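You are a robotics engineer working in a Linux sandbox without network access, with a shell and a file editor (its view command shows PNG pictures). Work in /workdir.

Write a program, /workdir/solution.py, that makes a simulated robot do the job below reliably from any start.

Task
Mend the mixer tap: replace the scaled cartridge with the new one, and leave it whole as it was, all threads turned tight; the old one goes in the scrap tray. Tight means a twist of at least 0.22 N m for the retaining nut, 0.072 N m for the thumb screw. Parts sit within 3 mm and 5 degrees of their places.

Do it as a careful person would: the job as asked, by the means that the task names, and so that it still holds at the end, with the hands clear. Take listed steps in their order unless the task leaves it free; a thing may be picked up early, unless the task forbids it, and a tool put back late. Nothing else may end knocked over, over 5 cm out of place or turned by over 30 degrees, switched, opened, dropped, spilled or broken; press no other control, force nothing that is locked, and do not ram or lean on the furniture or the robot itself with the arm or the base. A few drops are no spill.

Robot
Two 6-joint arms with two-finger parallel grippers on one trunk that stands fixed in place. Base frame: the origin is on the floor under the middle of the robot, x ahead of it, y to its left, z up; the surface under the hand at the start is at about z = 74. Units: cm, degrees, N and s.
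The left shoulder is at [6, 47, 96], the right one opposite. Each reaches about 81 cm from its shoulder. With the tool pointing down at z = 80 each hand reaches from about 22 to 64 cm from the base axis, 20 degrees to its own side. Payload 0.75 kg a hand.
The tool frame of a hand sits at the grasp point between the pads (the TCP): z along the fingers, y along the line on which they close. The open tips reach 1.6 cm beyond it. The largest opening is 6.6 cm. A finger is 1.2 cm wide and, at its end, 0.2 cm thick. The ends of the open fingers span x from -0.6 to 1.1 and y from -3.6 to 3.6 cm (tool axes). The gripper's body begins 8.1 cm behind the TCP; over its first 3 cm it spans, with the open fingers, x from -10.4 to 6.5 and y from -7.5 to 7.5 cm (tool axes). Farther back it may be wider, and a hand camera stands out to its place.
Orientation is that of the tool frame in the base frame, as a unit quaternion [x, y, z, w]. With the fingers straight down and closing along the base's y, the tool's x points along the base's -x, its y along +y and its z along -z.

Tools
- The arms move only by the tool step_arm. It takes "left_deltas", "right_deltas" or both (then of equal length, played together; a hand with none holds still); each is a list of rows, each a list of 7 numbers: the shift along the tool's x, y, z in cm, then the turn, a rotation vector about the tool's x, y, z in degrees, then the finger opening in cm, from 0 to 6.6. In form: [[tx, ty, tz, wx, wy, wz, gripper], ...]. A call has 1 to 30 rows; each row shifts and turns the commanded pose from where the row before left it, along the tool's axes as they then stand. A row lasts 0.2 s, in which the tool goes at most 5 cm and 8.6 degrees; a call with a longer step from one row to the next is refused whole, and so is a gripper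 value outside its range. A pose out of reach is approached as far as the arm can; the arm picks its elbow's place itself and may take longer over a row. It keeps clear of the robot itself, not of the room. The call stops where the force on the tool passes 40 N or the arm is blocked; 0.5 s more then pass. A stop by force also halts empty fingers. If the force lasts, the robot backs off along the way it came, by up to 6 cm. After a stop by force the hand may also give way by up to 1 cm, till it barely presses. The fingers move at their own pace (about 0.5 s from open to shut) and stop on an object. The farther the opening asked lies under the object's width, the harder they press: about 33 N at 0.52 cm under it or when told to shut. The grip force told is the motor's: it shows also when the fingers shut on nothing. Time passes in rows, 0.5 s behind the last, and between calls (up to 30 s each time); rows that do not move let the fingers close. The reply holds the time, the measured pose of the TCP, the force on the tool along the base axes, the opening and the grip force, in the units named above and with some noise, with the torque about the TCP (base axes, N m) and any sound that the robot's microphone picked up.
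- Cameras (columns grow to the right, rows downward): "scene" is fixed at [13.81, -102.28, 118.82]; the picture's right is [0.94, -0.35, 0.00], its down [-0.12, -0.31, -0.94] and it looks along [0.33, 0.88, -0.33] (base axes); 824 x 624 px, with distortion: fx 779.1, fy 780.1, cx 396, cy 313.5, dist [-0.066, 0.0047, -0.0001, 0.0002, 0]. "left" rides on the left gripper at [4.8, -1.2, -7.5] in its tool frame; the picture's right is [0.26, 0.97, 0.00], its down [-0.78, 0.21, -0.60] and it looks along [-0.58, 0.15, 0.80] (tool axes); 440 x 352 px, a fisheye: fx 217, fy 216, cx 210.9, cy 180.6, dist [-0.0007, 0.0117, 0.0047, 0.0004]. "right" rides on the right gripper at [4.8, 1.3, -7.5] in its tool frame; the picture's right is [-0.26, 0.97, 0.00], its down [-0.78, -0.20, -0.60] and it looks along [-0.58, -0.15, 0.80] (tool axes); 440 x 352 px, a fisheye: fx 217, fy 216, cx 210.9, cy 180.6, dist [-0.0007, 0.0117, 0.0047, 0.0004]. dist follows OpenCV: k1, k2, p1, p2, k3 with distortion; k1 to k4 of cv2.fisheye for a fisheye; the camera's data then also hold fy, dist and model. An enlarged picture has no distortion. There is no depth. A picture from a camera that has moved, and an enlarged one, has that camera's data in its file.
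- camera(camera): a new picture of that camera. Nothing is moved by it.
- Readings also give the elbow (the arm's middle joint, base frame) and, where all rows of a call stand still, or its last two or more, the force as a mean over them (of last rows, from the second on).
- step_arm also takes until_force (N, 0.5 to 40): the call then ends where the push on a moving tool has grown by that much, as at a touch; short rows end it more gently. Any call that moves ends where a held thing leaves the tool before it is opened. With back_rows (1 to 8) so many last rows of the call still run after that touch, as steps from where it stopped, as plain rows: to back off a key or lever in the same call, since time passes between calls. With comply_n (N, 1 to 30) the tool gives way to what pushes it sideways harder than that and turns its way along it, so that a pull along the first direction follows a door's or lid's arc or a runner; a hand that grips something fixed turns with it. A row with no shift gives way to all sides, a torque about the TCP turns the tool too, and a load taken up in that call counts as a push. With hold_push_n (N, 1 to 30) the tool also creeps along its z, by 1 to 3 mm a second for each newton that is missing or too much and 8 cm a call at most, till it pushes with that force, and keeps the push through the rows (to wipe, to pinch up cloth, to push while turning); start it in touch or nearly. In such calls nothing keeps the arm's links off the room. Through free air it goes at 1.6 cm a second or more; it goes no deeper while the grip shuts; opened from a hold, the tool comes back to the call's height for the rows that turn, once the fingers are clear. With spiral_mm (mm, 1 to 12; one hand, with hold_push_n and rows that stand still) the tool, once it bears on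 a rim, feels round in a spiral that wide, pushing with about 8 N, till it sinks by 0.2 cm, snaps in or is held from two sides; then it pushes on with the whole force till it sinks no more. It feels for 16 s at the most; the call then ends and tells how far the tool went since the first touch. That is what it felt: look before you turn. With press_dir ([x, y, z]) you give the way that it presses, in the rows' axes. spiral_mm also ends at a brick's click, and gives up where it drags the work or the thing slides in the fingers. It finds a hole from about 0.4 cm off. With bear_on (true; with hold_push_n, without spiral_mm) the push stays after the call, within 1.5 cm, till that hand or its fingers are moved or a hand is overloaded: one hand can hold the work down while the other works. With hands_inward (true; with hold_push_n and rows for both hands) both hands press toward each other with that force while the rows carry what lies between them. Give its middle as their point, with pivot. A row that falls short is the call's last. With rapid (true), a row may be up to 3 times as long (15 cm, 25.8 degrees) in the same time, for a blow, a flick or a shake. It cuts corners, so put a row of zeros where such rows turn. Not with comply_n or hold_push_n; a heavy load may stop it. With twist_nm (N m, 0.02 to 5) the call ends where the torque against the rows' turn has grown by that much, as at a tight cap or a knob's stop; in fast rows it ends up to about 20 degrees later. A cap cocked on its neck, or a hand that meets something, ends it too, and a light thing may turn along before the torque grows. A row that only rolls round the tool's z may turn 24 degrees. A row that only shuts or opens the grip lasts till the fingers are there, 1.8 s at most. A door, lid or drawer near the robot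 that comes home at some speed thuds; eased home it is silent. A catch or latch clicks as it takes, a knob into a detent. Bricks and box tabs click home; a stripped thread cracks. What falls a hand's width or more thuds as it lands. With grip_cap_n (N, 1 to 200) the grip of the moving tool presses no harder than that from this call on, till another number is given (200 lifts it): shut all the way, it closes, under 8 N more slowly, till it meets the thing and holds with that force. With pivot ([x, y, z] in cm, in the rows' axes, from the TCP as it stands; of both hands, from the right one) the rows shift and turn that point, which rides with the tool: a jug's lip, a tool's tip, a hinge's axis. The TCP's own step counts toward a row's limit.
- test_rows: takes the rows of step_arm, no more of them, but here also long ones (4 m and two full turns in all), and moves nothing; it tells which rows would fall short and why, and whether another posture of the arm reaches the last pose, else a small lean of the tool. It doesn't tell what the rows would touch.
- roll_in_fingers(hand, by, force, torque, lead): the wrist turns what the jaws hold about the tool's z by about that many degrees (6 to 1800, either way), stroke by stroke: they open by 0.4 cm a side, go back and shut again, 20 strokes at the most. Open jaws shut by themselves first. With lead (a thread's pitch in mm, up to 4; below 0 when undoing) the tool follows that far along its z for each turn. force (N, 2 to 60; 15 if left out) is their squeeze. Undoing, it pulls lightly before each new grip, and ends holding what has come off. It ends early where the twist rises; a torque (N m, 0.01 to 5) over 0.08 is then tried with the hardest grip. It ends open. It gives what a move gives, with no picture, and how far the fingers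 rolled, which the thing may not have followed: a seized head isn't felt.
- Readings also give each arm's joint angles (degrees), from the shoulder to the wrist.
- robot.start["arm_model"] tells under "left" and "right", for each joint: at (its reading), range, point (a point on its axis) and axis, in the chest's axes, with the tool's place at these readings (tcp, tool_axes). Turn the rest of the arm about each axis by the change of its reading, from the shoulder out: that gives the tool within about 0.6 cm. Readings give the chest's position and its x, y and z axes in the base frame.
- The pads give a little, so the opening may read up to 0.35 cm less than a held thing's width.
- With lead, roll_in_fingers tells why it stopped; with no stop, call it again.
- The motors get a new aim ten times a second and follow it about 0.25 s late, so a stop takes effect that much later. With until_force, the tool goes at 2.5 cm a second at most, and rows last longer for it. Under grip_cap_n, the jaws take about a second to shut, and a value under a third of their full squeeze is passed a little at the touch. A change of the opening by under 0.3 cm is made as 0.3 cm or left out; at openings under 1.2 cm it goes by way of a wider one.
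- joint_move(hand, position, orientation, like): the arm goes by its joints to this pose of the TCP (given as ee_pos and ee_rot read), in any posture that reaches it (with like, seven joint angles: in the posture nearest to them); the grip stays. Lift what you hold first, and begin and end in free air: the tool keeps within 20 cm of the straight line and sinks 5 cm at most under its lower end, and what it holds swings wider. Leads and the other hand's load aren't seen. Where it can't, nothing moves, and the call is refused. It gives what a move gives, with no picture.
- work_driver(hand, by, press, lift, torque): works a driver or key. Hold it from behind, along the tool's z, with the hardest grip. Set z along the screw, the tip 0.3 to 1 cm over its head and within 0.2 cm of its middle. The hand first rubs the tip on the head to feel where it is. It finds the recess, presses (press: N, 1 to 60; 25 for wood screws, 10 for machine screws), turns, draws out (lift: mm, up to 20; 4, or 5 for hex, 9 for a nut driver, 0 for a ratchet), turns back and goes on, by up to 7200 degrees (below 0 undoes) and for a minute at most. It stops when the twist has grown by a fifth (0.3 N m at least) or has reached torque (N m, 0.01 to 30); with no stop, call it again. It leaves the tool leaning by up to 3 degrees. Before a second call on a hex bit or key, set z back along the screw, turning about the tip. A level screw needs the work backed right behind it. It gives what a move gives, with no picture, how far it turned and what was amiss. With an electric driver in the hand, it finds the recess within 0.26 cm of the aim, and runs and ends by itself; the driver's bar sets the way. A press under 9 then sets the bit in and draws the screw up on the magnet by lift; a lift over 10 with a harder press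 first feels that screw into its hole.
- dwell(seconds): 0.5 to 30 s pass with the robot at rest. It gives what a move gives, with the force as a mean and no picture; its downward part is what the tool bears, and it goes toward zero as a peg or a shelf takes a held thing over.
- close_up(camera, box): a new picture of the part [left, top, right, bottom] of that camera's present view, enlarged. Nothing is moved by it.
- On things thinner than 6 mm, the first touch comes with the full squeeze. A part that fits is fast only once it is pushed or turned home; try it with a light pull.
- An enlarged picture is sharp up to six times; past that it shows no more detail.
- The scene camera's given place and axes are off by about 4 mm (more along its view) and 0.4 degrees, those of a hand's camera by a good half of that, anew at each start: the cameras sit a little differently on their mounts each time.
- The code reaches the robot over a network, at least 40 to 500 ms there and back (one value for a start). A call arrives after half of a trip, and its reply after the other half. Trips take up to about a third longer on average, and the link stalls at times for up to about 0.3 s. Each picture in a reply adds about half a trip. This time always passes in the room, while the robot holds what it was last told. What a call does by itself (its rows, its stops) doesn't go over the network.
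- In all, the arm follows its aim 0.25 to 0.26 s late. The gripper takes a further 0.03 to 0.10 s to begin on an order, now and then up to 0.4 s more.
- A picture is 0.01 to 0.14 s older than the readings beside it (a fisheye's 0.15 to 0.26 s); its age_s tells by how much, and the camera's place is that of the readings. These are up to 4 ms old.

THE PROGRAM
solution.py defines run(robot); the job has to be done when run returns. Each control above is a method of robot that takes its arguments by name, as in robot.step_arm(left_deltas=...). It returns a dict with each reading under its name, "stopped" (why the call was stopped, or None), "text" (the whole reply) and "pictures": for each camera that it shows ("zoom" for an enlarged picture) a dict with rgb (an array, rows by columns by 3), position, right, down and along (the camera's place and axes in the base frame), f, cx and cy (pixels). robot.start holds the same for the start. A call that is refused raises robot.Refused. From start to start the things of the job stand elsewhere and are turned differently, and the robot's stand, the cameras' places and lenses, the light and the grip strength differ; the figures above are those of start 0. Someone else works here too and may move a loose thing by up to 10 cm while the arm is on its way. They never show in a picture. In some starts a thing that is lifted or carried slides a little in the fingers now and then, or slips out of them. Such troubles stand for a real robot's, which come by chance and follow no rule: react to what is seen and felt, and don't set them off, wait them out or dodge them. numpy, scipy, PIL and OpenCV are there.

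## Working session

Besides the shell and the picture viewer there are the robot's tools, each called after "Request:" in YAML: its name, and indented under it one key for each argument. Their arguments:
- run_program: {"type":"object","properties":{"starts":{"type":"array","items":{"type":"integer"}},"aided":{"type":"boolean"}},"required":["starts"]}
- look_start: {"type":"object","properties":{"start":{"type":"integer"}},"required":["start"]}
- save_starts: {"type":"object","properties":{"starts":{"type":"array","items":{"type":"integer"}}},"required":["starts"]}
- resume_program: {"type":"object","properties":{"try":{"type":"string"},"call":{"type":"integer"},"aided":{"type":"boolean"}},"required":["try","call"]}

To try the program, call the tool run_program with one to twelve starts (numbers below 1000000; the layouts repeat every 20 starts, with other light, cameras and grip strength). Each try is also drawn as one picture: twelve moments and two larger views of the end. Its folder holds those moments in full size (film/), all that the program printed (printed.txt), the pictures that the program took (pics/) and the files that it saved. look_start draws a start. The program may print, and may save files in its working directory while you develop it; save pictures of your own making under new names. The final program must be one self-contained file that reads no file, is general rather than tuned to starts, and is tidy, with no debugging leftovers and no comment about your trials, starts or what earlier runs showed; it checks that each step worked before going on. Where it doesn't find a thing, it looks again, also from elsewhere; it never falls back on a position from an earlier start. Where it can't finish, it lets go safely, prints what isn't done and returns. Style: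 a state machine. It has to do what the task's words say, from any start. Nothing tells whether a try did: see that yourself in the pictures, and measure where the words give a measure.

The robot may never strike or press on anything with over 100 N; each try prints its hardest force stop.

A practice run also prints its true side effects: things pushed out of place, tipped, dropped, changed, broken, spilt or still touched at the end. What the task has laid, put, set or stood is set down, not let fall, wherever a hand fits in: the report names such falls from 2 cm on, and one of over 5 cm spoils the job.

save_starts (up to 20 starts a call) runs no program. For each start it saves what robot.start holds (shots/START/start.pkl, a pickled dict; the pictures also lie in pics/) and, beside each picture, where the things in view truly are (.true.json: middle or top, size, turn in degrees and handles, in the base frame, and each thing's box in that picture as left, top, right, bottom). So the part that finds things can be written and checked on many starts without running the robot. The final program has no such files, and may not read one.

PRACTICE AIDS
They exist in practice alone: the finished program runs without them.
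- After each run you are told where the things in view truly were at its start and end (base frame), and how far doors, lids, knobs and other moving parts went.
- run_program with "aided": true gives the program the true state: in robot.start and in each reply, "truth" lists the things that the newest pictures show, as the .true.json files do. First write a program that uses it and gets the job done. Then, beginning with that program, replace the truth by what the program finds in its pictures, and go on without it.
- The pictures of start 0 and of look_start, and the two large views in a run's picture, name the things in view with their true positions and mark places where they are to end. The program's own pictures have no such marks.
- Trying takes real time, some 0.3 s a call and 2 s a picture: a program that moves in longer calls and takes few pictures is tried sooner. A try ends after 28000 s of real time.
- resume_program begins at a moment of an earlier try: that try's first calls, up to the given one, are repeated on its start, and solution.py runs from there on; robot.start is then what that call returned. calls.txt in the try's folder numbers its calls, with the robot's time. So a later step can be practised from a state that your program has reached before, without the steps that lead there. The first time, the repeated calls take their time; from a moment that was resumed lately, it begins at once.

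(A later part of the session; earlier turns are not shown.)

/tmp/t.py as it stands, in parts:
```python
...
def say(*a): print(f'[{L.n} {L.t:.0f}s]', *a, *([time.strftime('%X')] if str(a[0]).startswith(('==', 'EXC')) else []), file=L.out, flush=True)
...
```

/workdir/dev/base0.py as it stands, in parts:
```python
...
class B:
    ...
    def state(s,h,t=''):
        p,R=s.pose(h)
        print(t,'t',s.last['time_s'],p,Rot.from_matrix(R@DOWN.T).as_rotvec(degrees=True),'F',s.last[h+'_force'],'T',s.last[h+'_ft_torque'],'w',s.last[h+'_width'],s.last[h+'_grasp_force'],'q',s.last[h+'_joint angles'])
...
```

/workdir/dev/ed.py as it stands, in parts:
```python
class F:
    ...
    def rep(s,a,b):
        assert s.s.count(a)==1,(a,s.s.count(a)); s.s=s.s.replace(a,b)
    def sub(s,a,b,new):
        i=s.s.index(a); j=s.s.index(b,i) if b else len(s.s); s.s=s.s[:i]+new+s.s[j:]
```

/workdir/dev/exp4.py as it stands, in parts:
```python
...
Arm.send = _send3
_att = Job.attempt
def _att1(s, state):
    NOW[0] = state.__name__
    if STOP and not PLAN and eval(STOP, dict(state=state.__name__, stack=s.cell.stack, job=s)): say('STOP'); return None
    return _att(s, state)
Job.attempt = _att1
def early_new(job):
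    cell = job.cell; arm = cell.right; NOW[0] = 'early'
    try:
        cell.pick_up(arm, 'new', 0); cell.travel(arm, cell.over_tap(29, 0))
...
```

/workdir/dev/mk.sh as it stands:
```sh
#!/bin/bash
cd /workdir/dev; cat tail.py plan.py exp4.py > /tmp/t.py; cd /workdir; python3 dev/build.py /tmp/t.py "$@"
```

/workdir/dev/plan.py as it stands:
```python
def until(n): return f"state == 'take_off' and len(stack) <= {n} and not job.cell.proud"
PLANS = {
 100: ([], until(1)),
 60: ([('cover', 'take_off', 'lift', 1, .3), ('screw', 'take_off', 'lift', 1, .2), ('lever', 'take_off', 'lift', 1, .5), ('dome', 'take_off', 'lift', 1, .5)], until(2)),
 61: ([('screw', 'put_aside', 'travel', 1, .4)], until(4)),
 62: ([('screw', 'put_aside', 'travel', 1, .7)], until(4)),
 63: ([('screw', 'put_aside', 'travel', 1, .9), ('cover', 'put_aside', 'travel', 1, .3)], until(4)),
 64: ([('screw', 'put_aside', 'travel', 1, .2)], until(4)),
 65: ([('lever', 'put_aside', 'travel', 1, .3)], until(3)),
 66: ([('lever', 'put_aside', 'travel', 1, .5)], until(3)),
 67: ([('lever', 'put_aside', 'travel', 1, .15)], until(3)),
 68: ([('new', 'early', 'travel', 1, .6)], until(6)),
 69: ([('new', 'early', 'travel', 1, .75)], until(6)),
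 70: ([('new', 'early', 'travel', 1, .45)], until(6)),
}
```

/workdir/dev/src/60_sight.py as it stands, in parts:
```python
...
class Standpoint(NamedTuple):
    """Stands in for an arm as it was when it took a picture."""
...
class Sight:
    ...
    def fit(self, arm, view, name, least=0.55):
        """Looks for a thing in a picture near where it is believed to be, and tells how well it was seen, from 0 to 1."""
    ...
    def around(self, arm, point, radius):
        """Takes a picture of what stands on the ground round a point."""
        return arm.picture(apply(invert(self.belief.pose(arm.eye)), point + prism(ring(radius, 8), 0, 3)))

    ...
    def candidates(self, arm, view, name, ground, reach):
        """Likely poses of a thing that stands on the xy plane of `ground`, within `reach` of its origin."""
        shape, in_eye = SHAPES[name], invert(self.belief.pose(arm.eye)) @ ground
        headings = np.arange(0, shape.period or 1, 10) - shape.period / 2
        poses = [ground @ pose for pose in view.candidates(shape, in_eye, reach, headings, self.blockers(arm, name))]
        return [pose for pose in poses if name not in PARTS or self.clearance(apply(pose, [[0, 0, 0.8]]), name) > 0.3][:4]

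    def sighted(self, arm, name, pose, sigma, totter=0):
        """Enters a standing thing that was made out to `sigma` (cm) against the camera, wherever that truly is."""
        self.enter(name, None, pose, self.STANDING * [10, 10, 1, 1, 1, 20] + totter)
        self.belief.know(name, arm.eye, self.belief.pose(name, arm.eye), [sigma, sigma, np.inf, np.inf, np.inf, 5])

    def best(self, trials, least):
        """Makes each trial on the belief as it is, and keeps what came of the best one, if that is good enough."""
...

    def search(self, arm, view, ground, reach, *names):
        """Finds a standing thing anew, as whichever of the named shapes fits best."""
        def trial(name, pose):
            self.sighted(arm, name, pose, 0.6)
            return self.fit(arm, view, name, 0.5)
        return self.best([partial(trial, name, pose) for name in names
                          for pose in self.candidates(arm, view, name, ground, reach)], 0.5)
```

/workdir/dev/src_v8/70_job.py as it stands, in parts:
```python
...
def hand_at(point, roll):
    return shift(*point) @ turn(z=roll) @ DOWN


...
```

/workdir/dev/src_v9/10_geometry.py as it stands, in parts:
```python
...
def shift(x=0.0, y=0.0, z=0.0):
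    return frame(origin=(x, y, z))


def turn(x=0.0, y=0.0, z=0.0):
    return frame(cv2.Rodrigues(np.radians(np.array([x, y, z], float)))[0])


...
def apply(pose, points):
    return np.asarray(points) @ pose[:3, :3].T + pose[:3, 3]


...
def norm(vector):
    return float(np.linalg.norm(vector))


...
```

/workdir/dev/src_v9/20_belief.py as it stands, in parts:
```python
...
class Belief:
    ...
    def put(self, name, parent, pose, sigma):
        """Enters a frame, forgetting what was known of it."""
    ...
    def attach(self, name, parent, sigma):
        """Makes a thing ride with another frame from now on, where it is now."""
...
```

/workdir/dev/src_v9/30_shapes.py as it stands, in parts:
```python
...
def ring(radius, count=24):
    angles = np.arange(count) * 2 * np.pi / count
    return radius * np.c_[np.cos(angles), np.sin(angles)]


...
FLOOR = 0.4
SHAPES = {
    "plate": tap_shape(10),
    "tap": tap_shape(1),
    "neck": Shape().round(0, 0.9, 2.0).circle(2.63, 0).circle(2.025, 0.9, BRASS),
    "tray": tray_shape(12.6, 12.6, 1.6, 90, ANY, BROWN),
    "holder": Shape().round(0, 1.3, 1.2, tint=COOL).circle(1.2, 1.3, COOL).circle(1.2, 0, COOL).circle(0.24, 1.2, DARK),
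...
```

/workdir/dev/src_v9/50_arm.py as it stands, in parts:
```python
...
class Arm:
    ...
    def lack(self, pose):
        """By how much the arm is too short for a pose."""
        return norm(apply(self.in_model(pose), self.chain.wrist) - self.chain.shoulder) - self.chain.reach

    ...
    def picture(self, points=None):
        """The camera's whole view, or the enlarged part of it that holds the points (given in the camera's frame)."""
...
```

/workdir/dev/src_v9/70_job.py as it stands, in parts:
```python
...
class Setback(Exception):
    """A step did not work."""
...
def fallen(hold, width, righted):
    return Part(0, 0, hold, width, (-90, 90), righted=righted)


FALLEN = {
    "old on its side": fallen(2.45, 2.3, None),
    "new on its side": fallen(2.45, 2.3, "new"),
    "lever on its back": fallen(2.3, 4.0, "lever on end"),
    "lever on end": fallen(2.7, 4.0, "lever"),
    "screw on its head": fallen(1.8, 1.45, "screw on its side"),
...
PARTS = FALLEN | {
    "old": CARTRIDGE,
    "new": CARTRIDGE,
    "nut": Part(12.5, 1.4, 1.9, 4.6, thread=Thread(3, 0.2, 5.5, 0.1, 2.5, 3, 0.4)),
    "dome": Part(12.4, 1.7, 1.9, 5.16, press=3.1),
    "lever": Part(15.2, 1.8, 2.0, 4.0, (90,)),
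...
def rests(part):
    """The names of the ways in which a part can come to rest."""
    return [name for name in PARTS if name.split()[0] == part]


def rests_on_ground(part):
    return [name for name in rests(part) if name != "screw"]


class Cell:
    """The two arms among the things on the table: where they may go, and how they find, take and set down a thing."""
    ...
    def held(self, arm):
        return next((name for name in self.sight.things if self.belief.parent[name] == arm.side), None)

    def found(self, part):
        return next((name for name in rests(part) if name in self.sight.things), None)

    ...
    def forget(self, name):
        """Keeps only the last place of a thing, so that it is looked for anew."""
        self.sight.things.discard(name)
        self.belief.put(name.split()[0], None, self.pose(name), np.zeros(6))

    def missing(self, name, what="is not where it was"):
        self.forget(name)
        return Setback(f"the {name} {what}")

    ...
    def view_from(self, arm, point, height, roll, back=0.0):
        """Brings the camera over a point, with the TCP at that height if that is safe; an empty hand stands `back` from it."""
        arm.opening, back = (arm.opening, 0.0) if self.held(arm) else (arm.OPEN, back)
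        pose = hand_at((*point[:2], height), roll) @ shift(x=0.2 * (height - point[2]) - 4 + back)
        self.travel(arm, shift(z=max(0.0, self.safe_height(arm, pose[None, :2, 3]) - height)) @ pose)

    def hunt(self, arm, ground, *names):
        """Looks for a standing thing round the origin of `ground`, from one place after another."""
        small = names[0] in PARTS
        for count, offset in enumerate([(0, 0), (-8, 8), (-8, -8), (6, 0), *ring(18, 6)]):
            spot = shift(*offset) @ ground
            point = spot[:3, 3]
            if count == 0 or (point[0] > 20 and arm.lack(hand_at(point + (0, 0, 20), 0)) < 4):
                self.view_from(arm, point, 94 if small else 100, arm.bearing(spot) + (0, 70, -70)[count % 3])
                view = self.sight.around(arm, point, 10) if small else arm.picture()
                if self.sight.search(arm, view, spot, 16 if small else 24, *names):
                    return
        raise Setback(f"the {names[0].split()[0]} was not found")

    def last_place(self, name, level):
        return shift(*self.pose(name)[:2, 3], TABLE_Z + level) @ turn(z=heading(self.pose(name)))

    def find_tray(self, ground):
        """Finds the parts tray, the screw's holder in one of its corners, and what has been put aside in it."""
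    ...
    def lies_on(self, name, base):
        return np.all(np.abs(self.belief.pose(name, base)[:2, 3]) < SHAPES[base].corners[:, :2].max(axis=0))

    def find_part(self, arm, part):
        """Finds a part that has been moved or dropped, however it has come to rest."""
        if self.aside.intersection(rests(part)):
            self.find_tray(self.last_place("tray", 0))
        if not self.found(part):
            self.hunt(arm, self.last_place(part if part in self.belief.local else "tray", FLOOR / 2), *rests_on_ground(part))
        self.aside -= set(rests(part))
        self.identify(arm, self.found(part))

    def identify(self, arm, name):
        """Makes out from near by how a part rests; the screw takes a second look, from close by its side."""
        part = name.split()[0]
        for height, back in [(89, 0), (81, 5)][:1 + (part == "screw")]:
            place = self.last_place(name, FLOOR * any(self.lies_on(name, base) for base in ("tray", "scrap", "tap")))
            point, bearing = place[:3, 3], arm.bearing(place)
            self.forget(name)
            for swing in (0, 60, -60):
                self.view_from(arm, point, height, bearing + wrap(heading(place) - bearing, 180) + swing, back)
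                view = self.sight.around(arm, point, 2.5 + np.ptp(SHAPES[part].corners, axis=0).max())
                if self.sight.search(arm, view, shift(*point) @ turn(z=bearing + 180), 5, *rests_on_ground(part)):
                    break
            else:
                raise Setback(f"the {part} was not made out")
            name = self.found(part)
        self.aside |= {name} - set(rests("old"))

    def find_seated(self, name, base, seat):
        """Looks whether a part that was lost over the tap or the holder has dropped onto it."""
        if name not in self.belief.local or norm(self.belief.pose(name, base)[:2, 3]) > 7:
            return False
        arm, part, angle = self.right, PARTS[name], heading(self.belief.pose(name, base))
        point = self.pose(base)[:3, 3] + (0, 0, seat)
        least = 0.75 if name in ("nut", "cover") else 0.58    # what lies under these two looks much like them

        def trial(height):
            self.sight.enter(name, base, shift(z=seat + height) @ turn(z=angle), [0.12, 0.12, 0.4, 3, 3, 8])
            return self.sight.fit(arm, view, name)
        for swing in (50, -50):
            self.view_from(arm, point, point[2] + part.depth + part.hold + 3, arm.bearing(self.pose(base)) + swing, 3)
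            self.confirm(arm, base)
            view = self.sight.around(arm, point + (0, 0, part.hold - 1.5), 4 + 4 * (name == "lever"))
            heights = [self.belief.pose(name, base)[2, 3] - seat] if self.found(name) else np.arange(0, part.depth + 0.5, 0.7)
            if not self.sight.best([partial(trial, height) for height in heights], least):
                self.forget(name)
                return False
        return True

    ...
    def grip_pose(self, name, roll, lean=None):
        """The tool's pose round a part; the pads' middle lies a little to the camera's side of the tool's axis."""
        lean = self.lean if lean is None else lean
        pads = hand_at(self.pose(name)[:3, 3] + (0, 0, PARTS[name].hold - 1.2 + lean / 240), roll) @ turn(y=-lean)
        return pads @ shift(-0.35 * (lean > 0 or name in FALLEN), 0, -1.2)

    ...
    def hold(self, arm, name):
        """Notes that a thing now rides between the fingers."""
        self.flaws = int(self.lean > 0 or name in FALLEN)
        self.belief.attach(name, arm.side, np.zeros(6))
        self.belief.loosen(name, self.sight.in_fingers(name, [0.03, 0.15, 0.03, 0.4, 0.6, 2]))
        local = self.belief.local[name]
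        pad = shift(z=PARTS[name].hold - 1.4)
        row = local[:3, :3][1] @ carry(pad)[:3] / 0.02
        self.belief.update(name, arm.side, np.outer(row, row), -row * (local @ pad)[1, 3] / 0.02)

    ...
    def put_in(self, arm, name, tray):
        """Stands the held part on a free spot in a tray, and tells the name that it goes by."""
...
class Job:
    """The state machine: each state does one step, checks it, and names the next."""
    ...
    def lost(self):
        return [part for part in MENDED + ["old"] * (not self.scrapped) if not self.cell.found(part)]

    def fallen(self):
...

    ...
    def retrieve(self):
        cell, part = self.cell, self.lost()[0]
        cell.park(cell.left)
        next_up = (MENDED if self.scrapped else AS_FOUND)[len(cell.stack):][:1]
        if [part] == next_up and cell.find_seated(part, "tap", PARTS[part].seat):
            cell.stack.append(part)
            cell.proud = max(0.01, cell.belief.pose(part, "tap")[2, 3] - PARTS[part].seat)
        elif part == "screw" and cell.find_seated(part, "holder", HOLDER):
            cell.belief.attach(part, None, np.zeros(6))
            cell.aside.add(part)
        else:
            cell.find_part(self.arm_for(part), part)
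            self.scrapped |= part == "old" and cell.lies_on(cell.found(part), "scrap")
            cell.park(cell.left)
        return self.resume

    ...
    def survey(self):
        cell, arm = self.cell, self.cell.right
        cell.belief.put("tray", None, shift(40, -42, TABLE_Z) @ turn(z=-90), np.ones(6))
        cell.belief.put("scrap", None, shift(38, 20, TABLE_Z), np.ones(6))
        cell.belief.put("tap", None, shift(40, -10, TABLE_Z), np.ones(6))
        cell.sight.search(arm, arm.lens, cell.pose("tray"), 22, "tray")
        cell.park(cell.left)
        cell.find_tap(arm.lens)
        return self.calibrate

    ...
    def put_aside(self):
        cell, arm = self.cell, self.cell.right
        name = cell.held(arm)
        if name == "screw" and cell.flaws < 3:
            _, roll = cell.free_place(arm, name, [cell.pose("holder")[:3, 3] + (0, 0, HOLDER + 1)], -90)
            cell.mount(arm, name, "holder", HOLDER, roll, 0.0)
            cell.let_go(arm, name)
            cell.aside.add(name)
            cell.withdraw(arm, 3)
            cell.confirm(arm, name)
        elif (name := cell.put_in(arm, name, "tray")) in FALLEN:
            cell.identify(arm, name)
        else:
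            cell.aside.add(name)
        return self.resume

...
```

```bash
cd /workdir/dev; python3 - <<'E'
from ed import F
with F('src/60_sight.py') as f:
    f.sub('''    def search(self, arm, view, ground, reach, *names):''',None,'''    def search(self, arm, view, ground, reach, name):
        """Finds a standing thing anew."""
        def trial(pose):
            self.sighted(arm, name, pose, 0.6)
            return self.fit(arm, view, name, 0.5)
        return self.best([partial(trial, pose) for pose in self.candidates(arm, view, name, ground, reach)], 0.5)

    def search_part(self, looks, ground, reach, part):
        """Finds a part in the way of resting that fits best in all the looks, each a standpoint and its picture."""
        def trial(name, pose):
            self.sighted(looks[0][0], name, pose, 0.6, self.TOTTER)
            scores = [self.fit(*look, name, 0.5) for look in looks]
            gap = apply(self.belief.pose(name), SHAPES[name].corners)[:, 2].min() - ground[2, 3]
            return all(scores) * np.mean(scores) - 0.2 * gap ** 2
        return self.best([partial(trial, name, pose) for name in rests(part) if name != "screw"
                          for pose in self.candidates(*looks[0], name, ground, reach)], 0.5)

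    def remember(self, arm):
        """Keeps an arm's standpoint in the belief, so that its picture can be used after it has moved on."""
        for name, source in (("past", arm.side), ("past eye", arm.eye)):
            self.belief.put(name, source, np.eye(4), np.zeros(6))
            self.belief.attach(name, None, np.zeros(6))
        return Standpoint("past", "past eye", arm.width)
''')
with F('src/70_job.py') as f:
    f.rep('''def rests_on_ground(part):
    return [name for name in rests(part) if name != "screw"]


''','')
    f.sub('''    def hunt(self, arm, ground, *names):''','''    def last_place''','''    def vantages(self, arm, ground, height):
        """Brings the camera over the origin of `ground`, and then over one place after another round it."""
        for count, offset in enumerate([(0, 0), (-8, 8), (-8, -8), (6, 0), *ring(18, 6)]):
            spot = shift(*offset) @ ground
            if count == 0 or (spot[0, 3] > 20 and arm.lack(hand_at(spot[:3, 3] + (0, 0, 20), 0)) < 4):
                self.view_from(arm, spot[:3, 3], height, arm.bearing(spot) + (0, 70, -70)[count % 3])
                yield spot

    def hunt(self, arm, ground, name):
        if not any(self.sight.search(arm, arm.picture(), spot, 24, name) for spot in self.vantages(arm, ground, 100)):
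            raise Setback(f"the {name} was not found")

''')
    f.sub('''    def find_part(self, arm, part):''','''    def find_seated''','''    def find_part(self, arm, part):
        """Finds a part that has been moved or dropped, however it has come to rest."""
        if part in self.aside:
            self.find_tray(self.last_place("tray", 0))
            self.aside.remove(part)
            if self.found(part) and self.identify(arm, part):
                return
        for spot in self.vantages(arm, self.last_place(part, FLOOR / 2), 94):
            view = self.sight.around(arm, spot[:3, 3], 10)
            if self.sight.search_part([(arm, view)], spot, 16, part) and self.identify(arm, part):
                return
        raise Setback(f"the {part} was not found")

    def identify(self, arm, part):
        """Makes out how a part rests, in pictures from two sides, and tells whether it is truly there."""
        name, looks = self.found(part), []
        place = self.last_place(name, FLOOR * any(self.lies_on(name, base) for base in ("tray", "scrap", "tap")))
        point, bearing = place[:3, 3], arm.bearing(place)
        self.sight.things.remove(name)
        for swing in (-60, 60, 150, 0, -140):
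            self.view_from(arm, point, 89, bearing + swing, 6)
            view = self.sight.around(arm, point, 2.5 + np.ptp(SHAPES[part].corners, axis=0).max())
            if looks and self.sight.search_part([(arm, view), *looks], shift(*point) @ turn(z=bearing + 180), 5, part):
                if part != "old" and self.found(part) == part and self.lies_on(part, "tray"):
                    self.aside.add(part)
                return True
            looks = [(self.sight.remember(arm), view)]
        return False

''')
    f.rep('''        if name not in self.belief.local or norm(self.belief.pose(name, base)[:2, 3]) > 7:
            return False
''','')
    f.rep('''"""Looks whether a part that was lost over the tap or the holder has dropped onto it."""''','''"""Looks whether a lost part has dropped onto the tap or the holder."""''')
    f.rep('''        if [part] == next_up and cell.find_seated(part, "tap", PARTS[part].seat):''','''        if [part] == next_up and cell.lies_on(part, "tap") and cell.find_seated(part, "tap", PARTS[part].seat):''')
    f.rep('''        cell.belief.put("scrap", None''','''        cell.belief.put("new", "tray", np.eye(4), np.ones(6))
        cell.belief.put("scrap", None''')
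    f.rep('''pads = hand_at(self.pose(name)[:3, 3] + (0, 0, PARTS[name].hold - 1.2 + lean / 240), roll) @ turn(y=-lean)''',
          '''pads = hand_at(apply(self.pose(name), (0, 0, PARTS[name].hold - 1.2 + lean / 240)), roll) @ turn(y=-lean)''')
    f.rep('''self.flaws = int(self.lean > 0 or name in FALLEN)''','''self.flaws = int(self.lean > 0 or name in FALLEN or self.pose(name)[2, 2] < 0.99)''')
    f.rep('''if name == "screw" and cell.flaws < 3:''','''if name == "screw" and cell.flaws < 2:''')
    f.rep('''        elif (name := cell.put_in(arm, name, "tray")) in FALLEN:
            cell.identify(arm, name)
        else:
            cell.aside.add(name)
''','''        elif cell.put_in(arm, name, "tray") in FALLEN:
            cell.identify(arm, name.split()[0])
        else:
            cell.aside.add(name)
''')
    f.rep('''                if self.sight.search(''','''                if self.sight.search(''') if False else None
E
grep -n "aside\|\.search(" src/70_job.py; sed -i "s/^trace(Cell, 'identify'.*/trace(Cell, 'identify', lambda s, a, r: [r and (s.found(a[1]), s.pose(s.found(a[1]))[:3, 3], round(heading(s.pose(s.found(a[1])))), round(np.degrees(np.arccos(min(1, (s.pose(s.found(a[1])) @ SHAPES[s.found(a[1])].rest)[2, 2]))))), {k: v for k, v in L.truth.get(NAMES[a[1]], {}).items() if k in ('centre', 'yaw', 'tilt')}])/" tail.py; python3 chk.py
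```

```text
81:        self.aside = {"new"}
167:        if not any(self.sight.search(arm, arm.picture(), spot, 24, name) for spot in self.vantages(arm, ground, 100)):
174:        """Finds the parts tray, the screw's holder in one of its corners, and what has been put aside in it."""
176:        known = self.aside & sight.things
191:        for name in sorted(self.aside):
193:                sight.search(arm, view, self.pose("tray") @ shift(z=FLOOR), 17, name)
203:        if part in self.aside:
205:            self.aside.remove(part)
225:                    self.aside.add(part)
263:        if first_view is None or not sight.search(arm, first_view, ground, 24, "plate"):
267:        sight.search(arm, view, self.pose("plate"), 6, "plate")
396:        self.aside.discard(name)
656:            return self.put_aside if cell.flaws or "old" in cell.stack else self.fit
687:            cell.aside.add(part)
704:        return self.put_aside
712:        cell.sight.search(arm, arm.lens, cell.pose("tray"), 22, "tray")
745:    def put_aside(self):
752:            cell.aside.add(name)
758:            cell.aside.add(name)
long lines []
```

```bash
cd /workdir/dev; python3 - <<'E'
from ed import F
with F('src/70_job.py') as f:
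    f.rep('''        self.sight.things.remove(name)
        for swing in (-60''','''        self.forget(name)
        for swing in (-60''')
with F('exp4.py') as f:
    f.rep('''    NOW[0] = state.__name__
''','''    NOW[0] = state.__name__
    if state.__name__ == 'resume' and not s.cell.held(s.cell.right) and not s.cell.held(s.cell.left):
        open_ = s.lost() + s.fallen()
        if not open_: s.setbacks = 0
        elif s.setbacks > 6:
            p = open_[0].split()[0]; ABANDON.add(p); s.setbacks = 0; say('!! ABANDON', p); s.scrapped |= p == 'old'
''')
    f.rep('''_att = Job.attempt
''','''_att = Job.attempt; ABANDON = set(); LIMIT = 3200
_lost, _fallen = Job.lost, Job.fallen
Job.lost = lambda s: [p for p in _lost(s) if p not in ABANDON]
Job.fallen = lambda s: [p for p in _fallen(s) if p.split()[0] not in ABANDON]
''')
open('plan.py','w').write('''def until(n): return f"state == 'take_off' and len(stack) <= {n} and not job.cell.proud"
def drops(**k): return [(p, 'hand_over' if p == 'old' else 'early' if p == 'new' else 'put_aside', 'travel', 1, f) for p, f in k.items()], "job.scrapped"
PLANS = {
 61: drops(screw=.4, lever=.6, dome=.5, nut=.3, old=.5),
 62: drops(screw=.7, lever=.4, dome=.3, nut=.6, old=.3),
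 63: drops(screw=.9, lever=.7, dome=.7, nut=.8, old=.7),
 66: drops(lever=.5, dome=.4, nut=.5, old=.4),
 69: drops(new=.75, cover=.5, lever=.8, nut=.4, old=.2),
 71: drops(cover=.6, screw=.5, lever=.55, dome=.6, old=.6),
 72: drops(cover=.4, screw=.3, lever=.45, nut=.7, old=.45),
 73: drops(new=.85, screw=.6, lever=.35, dome=.45, old=.35),
 74: drops(cover=.8, screw=.8, dome=.8, nut=.45, old=.55),
 75: drops(new=.55, lever=.65, dome=.55, nut=.55, old=.25),
 76: drops(cover=.2, screw=.45, lever=.25, dome=.2, nut=.2),
 77: drops(new=.95, screw=.55, lever=.9, nut=.35, old=.8),
}
''')
E
./mk.sh
```

```text
(no output)
```

Request:
run_program:
  starts: [61,62,63,66,69,71,72,73,74,75,76,77]
  aided: true

```text
start 61: the program ran to its end; ended at 1976 s after 683 calls; force stops 0; side effects: mx worn was dropped, not set down; mx lever was dropped, not set down; mx nut was dropped, not set down; picture: runs/031_start61/film.png
truly, at the start (base frame, cm): mixer body middle [40.0, -13.9, 80.7], turned -102.0 degrees; new cartridge middle [49.6, -63.2, 77.7], turned -85.0 degrees; mixer lever middle [38.6, -13.6, 90.7], turned -102.0 degrees; dome shroud middle [41.9, -14.3, 87.8], turned -102.0 degrees; screw cover middle [41.9, -14.3, 92.2], turned -102.0 degrees; scrap top [35.3, 8.7, 74.4], turned -87.0 degrees; scrap tray middle [35.3, 8.7, 75.5], turned -87.0 degrees; tap leaflet middle [67.6, -28.2, 87.3], turned -92.0 degrees; brown parts tray middle [41.0, -55.9, 74.8], turned -85.0 degrees
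truly, at the end (base frame, cm): mixer body middle [40.0, -13.9, 80.7], turned -102.0 degrees; new cartridge middle [49.6, -63.2, 77.7], turned -85.0 degrees; mixer lever middle [27.6, -33.3, 75.6], turned -123.0 degrees; retaining nut middle [40.1, -30.2, 76.4], turned -7.0 degrees; dome shroud middle [41.7, -35.2, 75.4], turned -133.0 degrees; thumb screw middle [44.3, -23.0, 75.4], turned -7.0 degrees; screw cover middle [40.3, -49.7, 75.1], turned 178.0 degrees; scaled cartridge middle [28.1, -2.0, 75.8], turned 147.0 degrees; scrap top [35.2, 9.2, 74.4], turned -90.0 degrees; scrap tray middle [35.2, 9.2, 75.5], turned -90.0 degrees; brown parts tray middle [41.0, -55.9, 74.8], turned -85.0 degrees; tap leaflet middle [82.3, -24.1, 87.3], turned -61.0 degrees
put_aside: the screw left the fingers
stand_up: the hand has no room round the screw aslant
stand_up: the hand has no room round the screw aslant
stand_up: the hand has no room round the screw aslant
put_aside: the lever left the fingers
stand_up: the lever on end is not where it was
stand_up: the lever on end is not where it was
retrieve: the lever was not found
retrieve: the lever was not found
put_aside: the dome left the fingers
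put_aside: the nut left the fingers
retrieve: the nut was not found
retrieve: the nut was not found
retrieve: the nut was not found
retrieve: the nut was not found
retrieve: the nut was not found
retrieve: the nut was not found
hand_over: the old left the fingers
retrieve: the old was not found
retrieve: the old was not found
retrieve: the old was not found
retrieve: the old was not found
retrieve: the old was not found
retrieve: the old was not found
end 683 []

start 62: the program ran to its end; ended at 1408 s after 756 calls; force stops 0; side effects: mx nut was dropped, not set down; mx worn was dropped, not set down; mx lever was dropped, not set down; picture: runs/031_start62/film.png
truly, at the start (base frame, cm): mixer body middle [37.7, 0.2, 80.7], turned -95.0 degrees; new cartridge middle [48.0, -47.1, 77.7], turned -105.0 degrees; mixer lever middle [36.3, 0.3, 90.7], turned -95.0 degrees; dome shroud middle [39.6, 0.0, 87.8], turned -95.0 degrees; screw cover middle [39.6, 0.0, 92.2], turned -95.0 degrees; scrap top [39.2, 26.3, 74.4], turned -111.0 degrees; scrap tray middle [39.2, 26.3, 75.5], turned -111.0 degrees
truly, at the end (base frame, cm): mixer body middle [37.6, 0.1, 80.7], turned -95.0 degrees; new cartridge middle [48.3, -47.0, 77.7], turned -104.0 degrees; mixer lever middle [35.6, -12.2, 75.5], turned -118.0 degrees; retaining nut middle [45.9, -11.7, 74.8], turned -150.0 degrees; dome shroud middle [46.2, -5.7, 76.1], turned 27.0 degrees; thumb screw middle [52.9, -31.2, 75.6], turned -74.0 degrees; screw cover middle [39.9, -30.5, 75.1], turned -34.0 degrees; scaled cartridge middle [39.0, 24.9, 77.7], turned -31.0 degrees; scrap top [39.2, 26.3, 74.4], turned -111.0 degrees; scrap tray middle [39.2, 26.3, 75.5], turned -111.0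 degrees; brown parts tray middle [42.6, -37.3, 74.8], turned -104.0 degrees; powder drawer middle [36.0, 38.6, 62.7], turned -90.0 degrees
take_off: the cover does not come off
put_aside: the screw left the fingers
put_aside: the screw does not go on
put_aside: the lever left the fingers
put_aside: the dome left the fingers
retrieve: the dome was not found
retrieve: the dome was not found
retrieve: the dome was not found
retrieve: the dome was not found
retrieve: the dome was not found
retrieve: the dome was not found
put_aside: the nut left the fingers
hand_over: the old left the fingers
retrieve: the old was not found
end 756 []

start 63: the program ran to its end; ended at 1536 s after 606 calls; force stops 0; side effects: mx worn was dropped, not set down; mx lever was dropped, not set down; mx nut was dropped, not set down; picture: runs/031_start63/film.png
truly, at the start (base frame, cm): mixer body middle [41.6, -12.6, 80.7], turned -159.0 degrees; new cartridge middle [53.4, -53.6, 77.7], turned -87.0 degrees; mixer lever middle [41.1, -11.3, 90.7], turned -159.0 degrees; dome shroud middle [42.3, -14.4, 87.8], turned -159.0 degrees; screw cover middle [42.3, -14.4, 92.2], turned -159.0 degrees; scrap top [45.0, 18.3, 74.4], turned -62.0 degrees; scrap tray middle [45.0, 18.3, 75.5], turned -62.0 degrees; brown parts tray middle [44.9, -46.1, 74.8], turned -87.0 degrees
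truly, at the end (base frame, cm): mixer body middle [41.6, -12.6, 80.7], turned -159.0 degrees; new cartridge middle [53.6, -53.6, 77.7], turned -87.0 degrees; mixer lever middle [43.2, -37.4, 75.9], turned -172.0 degrees; retaining nut middle [36.0, -28.2, 74.8], turned -115.0 degrees; dome shroud middle [44.4, -38.9, 78.0], turned -172.0 degrees; thumb screw middle [53.4, -37.1, 75.6], turned -118.0 degrees; screw cover middle [50.4, -42.4, 75.1], turned 122.0 degrees; scaled cartridge middle [46.0, 17.7, 76.1], turned -128.0 degrees; scrap top [45.2, 18.5, 74.4], turned -62.0 degrees; brown parts tray middle [45.3, -46.0, 74.8], turned -87.0 degrees; scrap tray middle [45.2, 18.5, 75.5], turned -62.0 degrees
put_aside: the screw left the fingers
put_aside: the lever left the fingers
stand_up: the lever on its back is not where it was
put_aside: the dome left the fingers
retrieve: the dome was not found
retrieve: the dome was not found
retrieve: the dome was not found
retrieve: the dome was not found
retrieve: the dome was not found
retrieve: the dome was not found
put_aside: the nut left the fingers
hand_over: the old left the fingers
retrieve: the old was not found
end 606 []

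start 66: the program ran to its end; ended at 1164 s after 523 calls; force stops 0; side effects: mx nut was dropped, not set down; mx worn was dropped, not set down; mx lever was dropped, not set down; picture: runs/031_start66/film.png
truly, at the start (base frame, cm): mixer body middle [37.5, -9.4, 80.7], turned -142.0 degrees; new cartridge middle [44.3, -52.3, 77.7], turned -107.0 degrees; mixer lever middle [36.7, -8.3, 90.7], turned -142.0 degrees; dome shroud middle [38.7, -10.9, 87.8], turned -142.0 degrees; screw cover middle [38.7, -10.9, 92.2], turned -142.0 degrees; scrap top [34.4, 20.6, 74.4], turned -94.0 degrees; scrap tray middle [34.4, 20.6, 75.5], turned -94.0 degrees; brown parts tray middle [38.9, -42.3, 74.8], turned -107.0 degrees; tap leaflet middle [68.3, -14.9, 87.3], turned -89.0 degrees
truly, at the end (base frame, cm): mixer body middle [37.5, -9.4, 80.7], turned -142.0 degrees; new cartridge middle [44.4, -52.2, 77.7], turned -107.0 degrees; mixer lever middle [38.3, -23.9, 75.5], turned -146.0 degrees; retaining nut middle [52.9, -18.0, 74.8], turned 75.0 degrees; dome shroud middle [39.9, -24.5, 77.7], turned -149.0 degrees; thumb screw middle [49.7, -36.6, 75.6], turned 86.0 degrees; screw cover middle [36.4, -35.2, 75.1], turned 180.0 degrees; scaled cartridge middle [35.1, 18.9, 76.2], turned -132.0 degrees; scrap top [34.5, 21.3, 74.4], turned -92.0 degrees; brown parts tray middle [39.1, -42.3, 74.8], turned -107.0 degrees; scrap tray middle [34.5, 21.3, 75.5], turned -92.0 degrees
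put_aside: the lever left the fingers
put_aside: the dome left the fingers
retrieve: the dome was not found
retrieve: the dome was not found
retrieve: the dome was not found
retrieve: the dome was not found
retrieve: the dome was not found
retrieve: the dome was not found
put_aside: the nut left the fingers
retrieve: the nut was not found
hand_over: the old left the fingers
end 523 []

start 69: the program ran to its end; ended at 1594 s after 512 calls; force stops 5, the hardest at 45 N; side effects: mx nut was dropped, not set down; mx lever was dropped, not set down; mx cartridge was dropped, not set down; picture: runs/031_start69/film.png
truly, at the start (base frame, cm): mixer body middle [37.3, -11.9, 80.7], turned -160.0 degrees; new cartridge middle [51.8, -50.9, 77.7], turned -91.0 degrees; mixer lever middle [36.9, -10.6, 90.7], turned -160.0 degrees; dome shroud middle [38.0, -13.7, 87.8], turned -160.0 degrees; screw cover middle [38.0, -13.7, 92.2], turned -160.0 degrees; scrap top [38.2, 26.3, 74.4], turned -73.0 degrees; scrap tray middle [38.2, 26.3, 75.5], turned -73.0 degrees
truly, at the end (base frame, cm): mixer body middle [36.8, -11.8, 80.7], turned -157.0 degrees; new cartridge middle [36.2, -25.7, 75.8], turned -141.0 degrees; mixer lever middle [42.8, -37.7, 75.9], turned -166.0 degrees; retaining nut middle [42.7, -24.9, 74.8], turned -14.0 degrees; dome shroud middle [41.0, -48.8, 75.7], turned -179.0 degrees; thumb screw middle [52.7, -34.4, 75.6], turned 78.0 degrees; screw cover middle [56.1, -24.5, 74.7], turned 88.0 degrees; scaled cartridge middle [35.5, -7.4, 85.6], turned -163.0 degrees; scrap top [38.2, 26.3, 74.4], turned -73.0 degrees; brown parts tray middle [44.0, -42.7, 74.8], turned -91.0 degrees; scrap tray middle [38.2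, 26.3, 75.5], turned -73.0 degrees; tap leaflet middle [76.7, -12.8, 87.3], turned -84.0 degrees
the new left the fingers
stand_up: the fingers do not get round the new on its side
stand_up: the fingers do not get round the new on its side
stand_up: the fingers do not get round the new on its side
stand_up: the fingers do not get round the new on its side
put_aside: the cover left the fingers
put_aside: the lever left the fingers
put_aside: the nut left the fingers
hand_over: the old left the fingers
retrieve: the old was not found
retrieve: the old was not found
retrieve: the old was not found
retrieve: the old was not found
retrieve: the old was not found
retrieve: the old was not found
end 512 []

start 71: the program ran to its end; ended at 2139 s after 799 calls; force stops 0; side effects: mx cartridge on the floor; mx screw on the floor; picture: runs/031_start71/film.png
truly, at the start (base frame, cm): mixer body middle [38.2, -19.8, 80.7], turned -88.0 degrees; new cartridge middle [50.5, -59.2, 77.7], turned -99.0 degrees; mixer lever middle [36.8, -19.9, 90.7], turned -88.0 degrees; dome shroud middle [40.2, -19.7, 87.8], turned -88.0 degrees; screw cover middle [40.2, -19.7, 92.2], turned -88.0 degrees; scrap top [39.0, 17.9, 74.4], turned -74.0 degrees; scrap tray middle [39.0, 17.9, 75.5], turned -74.0 degrees
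truly, at the end (base frame, cm): mixer body middle [38.2, -19.8, 80.7], turned -88.0 degrees; mixer lever middle [32.4, -36.2, 75.1], turned -147.0 degrees; retaining nut middle [30.9, -46.8, 75.2], turned -176.0 degrees; dome shroud middle [21.0, -55.0, 75.7], turned -156.0 degrees; screw cover middle [20.7, -62.1, 75.1], turned -72.0 degrees; scaled cartridge middle [38.4, 16.8, 76.2], turned -132.0 degrees; scrap top [39.0, 17.9, 74.4], turned -74.0 degrees; brown parts tray middle [31.1, -53.0, 74.8], turned 172.0 degrees; scrap tray middle [39.0, 17.9, 75.5], turned -74.0 degrees
put_aside: the cover left the fingers
put_aside: the screw left the fingers
put_aside: the tray is not where it was
retrieve: the new was not found
retrieve: the new was not found
retrieve: the new was not found
retrieve: the left arm was stopped: stopped in row 2 (right hand): the held thing left the tool; the commanded pose is now the measured one
retrieve: the screw on its side left the fingers
retrieve: the screw was not found
retrieve: the screw was not found
retrieve: the screw was not found
retrieve: the screw was not found
retrieve: the screw was not found
retrieve: the screw was not found
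retrieve: the screw was not found
put_aside: the lever left the fingers
put_aside: the dome left the fingers
retrieve: the dome was not found
retrieve: the dome was not found
retrieve: the dome was not found
retrieve: the dome was not found
retrieve: the dome was not found
retrieve: the dome was not found
hand_over: the old left the fingers
end 799 []

start 72: the program ran to its end; ended at 1333 s after 631 calls; force stops 0; side effects: mx lever was dropped, not set down; mx worn was dropped, not set down; mx nut was dropped, not set down; picture: runs/031_start72/film.png
truly, at the start (base frame, cm): mixer body middle [34.5, -15.4, 80.7], turned -158.0 degrees; new cartridge middle [47.7, -51.1, 77.7], turned -75.0 degrees; mixer lever middle [34.0, -14.1, 90.7], turned -158.0 degrees; dome shroud middle [35.3, -17.2, 87.8], turned -158.0 degrees; screw cover middle [35.3, -17.2, 92.2], turned -158.0 degrees; scrap top [37.7, 20.2, 74.4], turned -71.0 degrees; scrap tray middle [37.7, 20.2, 75.5], turned -71.0 degrees; brown parts tray middle [37.8, -45.5, 74.8], turned -75.0 degrees
truly, at the end (base frame, cm): mixer body middle [34.5, -15.4, 80.7], turned -158.0 degrees; new cartridge middle [47.7, -51.0, 77.7], turned -75.0 degrees; mixer lever middle [36.0, -28.5, 75.5], turned -165.0 degrees; retaining nut middle [35.1, -24.5, 76.2], turned -77.0 degrees; dome shroud middle [33.2, -40.5, 75.7], turned -180.0 degrees; thumb screw middle [43.9, -35.0, 75.6], turned 52.0 degrees; screw cover middle [22.5, -34.7, 75.2], turned -46.0 degrees; scaled cartridge middle [37.6, 19.3, 76.2], turned 51.0 degrees; scrap top [37.7, 20.5, 74.4], turned -71.0 degrees; brown parts tray middle [37.9, -45.4, 74.8], turned -75.0 degrees; scrap tray middle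 [37.7, 20.5, 75.5], turned -71.0 degrees
put_aside: the cover left the fingers
put_aside: the screw left the fingers
put_aside: the screw does not go on
put_aside: the lever left the fingers
put_aside: the nut left the fingers
hand_over: the old left the fingers
retrieve: the old was not found
retrieve: the old was not found
end 631 []

start 73: the program ran to its end; ended at 1474 s after 611 calls; force stops 0; side effects: mx worn was dropped, not set down; mx lever was dropped, not set down; mx cartridge was dropped, not set down; picture: runs/031_start73/film.png
truly, at the start (base frame, cm): mixer body middle [37.5, 0.1, 80.7], turned -161.0 degrees; new cartridge middle [54.6, -45.4, 77.7], turned -79.0 degrees; mixer lever middle [37.1, 1.4, 90.7], turned -161.0 degrees; dome shroud middle [38.2, -1.8, 87.8], turned -161.0 degrees; screw cover middle [38.2, -1.8, 92.2], turned -161.0 degrees; scrap top [39.7, 27.8, 74.4], turned -111.0 degrees; scrap tray middle [39.7, 27.8, 75.5], turned -111.0 degrees; brown parts tray middle [45.2, -39.1, 74.8], turned -79.0 degrees
truly, at the end (base frame, cm): mixer body middle [37.5, 0.1, 80.7], turned -161.0 degrees; new cartridge middle [42.6, -33.6, 77.7], turned 74.0 degrees; mixer lever middle [40.4, -13.8, 75.5], turned -169.0 degrees; retaining nut middle [41.7, -44.4, 75.2], turned 96.0 degrees; dome shroud middle [41.1, -17.8, 76.3], turned -165.0 degrees; thumb screw middle [52.0, -29.0, 76.5], turned -9.0 degrees; screw cover middle [50.2, -41.0, 75.1], turned -180.0 degrees; scaled cartridge middle [39.2, 26.2, 77.7], turned -120.0 degrees; scrap top [39.7, 27.8, 74.4], turned -111.0 degrees; scrap tray middle [39.7, 27.8, 75.5], turned -111.0 degrees; brown parts tray middle [45.3, -39.0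, 74.8], turned -79.0 degrees
the new left the fingers
put_aside: the new is not where it was
put_aside: the screw left the fingers
put_aside: the lever left the fingers
put_aside: the dome left the fingers
retrieve: the dome was not found
retrieve: the dome was not found
retrieve: the dome was not found
retrieve: the dome was not found
retrieve: the dome was not found
retrieve: the dome was not found
hand_over: the old left the fingers
retrieve: the old was not found
end 611 []

start 74: the program ran to its end; ended at 2078 s after 648 calls; force stops 0; side effects: none; picture: runs/031_start74/film.png
truly, at the start (base frame, cm): mixer body middle [33.5, 2.2, 80.7], turned -136.0 degrees; new cartridge middle [46.2, -38.5, 77.7], turned -101.0 degrees; mixer lever middle [32.5, 3.2, 90.7], turned -136.0 degrees; dome shroud middle [34.8, 0.8, 87.8], turned -136.0 degrees; screw cover middle [34.8, 0.8, 92.2], turned -136.0 degrees; scrap top [37.7, 30.1, 74.4], turned -106.0 degrees; scrap tray middle [37.7, 30.1, 75.5], turned -106.0 degrees; brown parts tray middle [39.8, -29.2, 74.8], turned -101.0 degrees
truly, at the end (base frame, cm): mixer body middle [33.3, 2.2, 80.7], turned -135.0 degrees; new cartridge middle [46.2, -38.5, 77.7], turned -101.0 degrees; mixer lever middle [31.1, 15.7, 75.5], turned -71.0 degrees; retaining nut middle [35.7, -6.8, 75.6], turned -10.0 degrees; dome shroud middle [38.9, -25.7, 75.7], turned -179.0 degrees; thumb screw middle [49.9, -22.3, 76.5], turned -114.0 degrees; scaled cartridge middle [37.4, 28.9, 77.7], turned 152.0 degrees; scrap top [37.7, 30.1, 74.4], turned -106.0 degrees; scrap tray middle [37.7, 30.1, 75.5], turned -106.0 degrees; brown parts tray middle [39.8, -29.2, 74.8], turned -101.0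 degrees; powder drawer middle [31.0, 43.6, 62.7], turned -90.0 degrees
truly, parts that move: brown carton front bottom flap turns from 90 (shut) to 0 (open) degrees: 0 at the start, 0 to 0 on the way, 0 at the end; brown carton left bottom flap turns from 90 (shut) to 0 (open) degrees: 0 at the start, 0 to 0 on the way, 0 at the end; brown carton left wall turns from 90 (shut) to 0 (open) degrees: 2 at the start, 2 to 2 on the way, 2 at the end; brown carton front top flap turns from 90 (shut) to 0 (open) degrees: 0 at the start, 0 to 0 on the way, 0 at the end
survey: the tap was not made out
put_aside: the cover left the fingers
put_aside: the screw left the fingers
take_off: the lever left the fingers
retrieve: the lever was not found
retrieve: the lever was not found
retrieve: the lever was not found
stand_up: the lever on end is not where it was
retrieve: the lever was not found
put_aside: the dome left the fingers
put_aside: the nut left the fingers
hand_over: the old left the fingers
end 648 []

start 75: the program ran to its end; ended at 1421 s after 508 calls; force stops 0; side effects: mx worn was dropped, not set down; mx cartridge was dropped, not set down; mx lever was dropped, not set down; mx nut was dropped, not set down; picture: runs/031_start75/film.png
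truly, at the start (base frame, cm): mixer body middle [32.7, -17.9, 80.7], turned -102.0 degrees; new cartridge middle [50.0, -55.1, 77.7], turned -82.0 degrees; mixer lever middle [31.4, -17.6, 90.7], turned -102.0 degrees; dome shroud middle [34.7, -18.3, 87.8], turned -102.0 degrees; screw cover middle [34.7, -18.3, 92.2], turned -102.0 degrees; scrap top [35.8, 16.7, 74.4], turned -102.0 degrees; scrap tray middle [35.8, 16.7, 75.5], turned -102.0 degrees; brown parts tray middle [41.0, -48.2, 74.8], turned -82.0 degrees
truly, at the end (base frame, cm): mixer body middle [32.8, -17.9, 80.7], turned -102.0 degrees; new cartridge middle [43.2, -38.1, 77.7], turned -65.0 degrees; mixer lever middle [37.9, -36.8, 75.4], turned -161.0 degrees; retaining nut middle [36.9, -28.1, 75.3], turned 16.0 degrees; dome shroud middle [38.1, -32.8, 76.5], turned 165.0 degrees; thumb screw middle [48.5, -38.7, 75.6], turned 130.0 degrees; screw cover middle [36.2, -45.7, 75.1], turned -180.0 degrees; scaled cartridge middle [41.5, -11.2, 76.0], turned 162.0 degrees; scrap top [35.8, 16.7, 74.4], turned -102.0 degrees; brown parts tray middle [41.1, -48.2, 74.8], turned -83.0 degrees; scrap tray middle [35.8, 16.7, 75.5], turned -102.0 degrees
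the new left the fingers
put_aside: the lever left the fingers
put_aside: the dome left the fingers
put_aside: the nut left the fingers
hand_over: the old left the fingers
retrieve: the old was not found
retrieve: the old was not found
scrap: the old on its side left the fingers
retrieve: the old was not found
retrieve: the old was not found
retrieve: the old was not found
retrieve: the old was not found
retrieve: the old was not found
end 508 []

start 76: the program ran to its end; ended at 1432 s after 613 calls; force stops 0; side effects: none; picture: runs/031_start76/film.png
truly, at the start (base frame, cm): mixer body middle [36.8, -11.6, 80.7], turned -140.0 degrees; new cartridge middle [43.4, -53.2, 77.7], turned -105.0 degrees; mixer lever middle [35.9, -10.6, 90.7], turned -140.0 degrees; dome shroud middle [38.1, -13.1, 87.8], turned -140.0 degrees; screw cover middle [38.1, -13.1, 92.2], turned -140.0 degrees; scrap top [33.4, 22.9, 74.4], turned -73.0 degrees; scrap tray middle [33.4, 22.9, 75.5], turned -73.0 degrees; brown parts tray middle [37.8, -43.4, 74.8], turned -105.0 degrees; tap leaflet middle [67.1, -5.8, 87.3], turned -85.0 degrees
truly, at the end (base frame, cm): mixer body middle [36.8, -11.6, 80.7], turned -140.0 degrees; new cartridge middle [43.5, -53.2, 77.7], turned -105.0 degrees; mixer lever middle [30.7, -28.3, 75.5], turned -20.0 degrees; retaining nut middle [37.1, -40.1, 75.2], turned 166.0 degrees; dome shroud middle [38.4, -20.9, 76.9], turned 37.0 degrees; thumb screw middle [48.4, -37.5, 75.6], turned 108.0 degrees; screw cover middle [38.0, -19.3, 75.5], turned -130.0 degrees; scaled cartridge middle [33.8, 21.4, 77.7], turned -131.0 degrees; scrap top [33.4, 22.9, 74.4], turned -73.0 degrees; scrap tray middle [33.4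, 22.9, 75.5], turned -73.0 degrees; brown parts tray middle [37.9, -43.4, 74.8], turned -105.0 degrees
put_aside: the cover left the fingers
put_aside: the screw left the fingers
put_aside: the lever left the fingers
put_aside: the dome left the fingers
retrieve: the dome was not found
retrieve: the dome was not found
retrieve: the dome was not found
retrieve: the dome was not found
retrieve: the dome was not found
retrieve: the dome was not found
take_off: the fingers shut to 4.99 cm, which is not the nut
take_off: the fingers shut to 5.25 cm, which is not the nut
take_off: the fingers shut to 4.99 cm, which is not the nut
put_aside: the nut left the fingers
end 613 []

start 77: the program ran to its end; ended at 852 s after 422 calls; force stops 0; side effects: mx lever was dropped, not set down; mx cartridge was dropped, not set down; mx nut was dropped, not set down; picture: runs/031_start77/film.png
truly, at the start (base frame, cm): mixer body middle [38.8, -13.3, 80.7], turned -115.0 degrees; new cartridge middle [54.8, -48.5, 77.7], turned -82.0 degrees; mixer lever middle [37.6, -12.7, 90.7], turned -115.0 degrees; dome shroud middle [40.6, -14.1, 87.8], turned -115.0 degrees; screw cover middle [40.6, -14.1, 92.2], turned -115.0 degrees; scrap top [40.5, 22.2, 74.4], turned -59.0 degrees; scrap tray middle [40.5, 22.2, 75.5], turned -59.0 degrees; brown parts tray middle [45.7, -41.7, 74.8], turned -82.0 degrees
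truly, at the end (base frame, cm): mixer body middle [38.8, -13.3, 80.7], turned -115.0 degrees; new cartridge middle [38.9, -36.7, 77.7], turned -14.0 degrees; mixer lever middle [45.7, -39.5, 75.9], turned -179.0 degrees; retaining nut middle [44.4, -25.2, 75.3], turned -13.0 degrees; dome shroud middle [42.3, -48.4, 75.7], turned -180.0 degrees; thumb screw middle [53.2, -32.2, 75.6], turned 121.0 degrees; screw cover middle [49.9, -39.9, 75.1], turned 179.0 degrees; scaled cartridge middle [40.9, 21.1, 76.1], turned 54.0 degrees; scrap top [40.5, 22.2, 74.4], turned -59.0 degrees; brown parts tray middle [45.9, -41.7, 74.8], turned -82.0 degrees; scrap tray middle [40.5, 22.2, 75.5], turned -59.0 degrees
the new left the fingers
put_aside: the new is not where it was
put_aside: the screw left the fingers
put_aside: the lever left the fingers
put_aside: the nut left the fingers
hand_over: the old left the fingers
end 422 []
```

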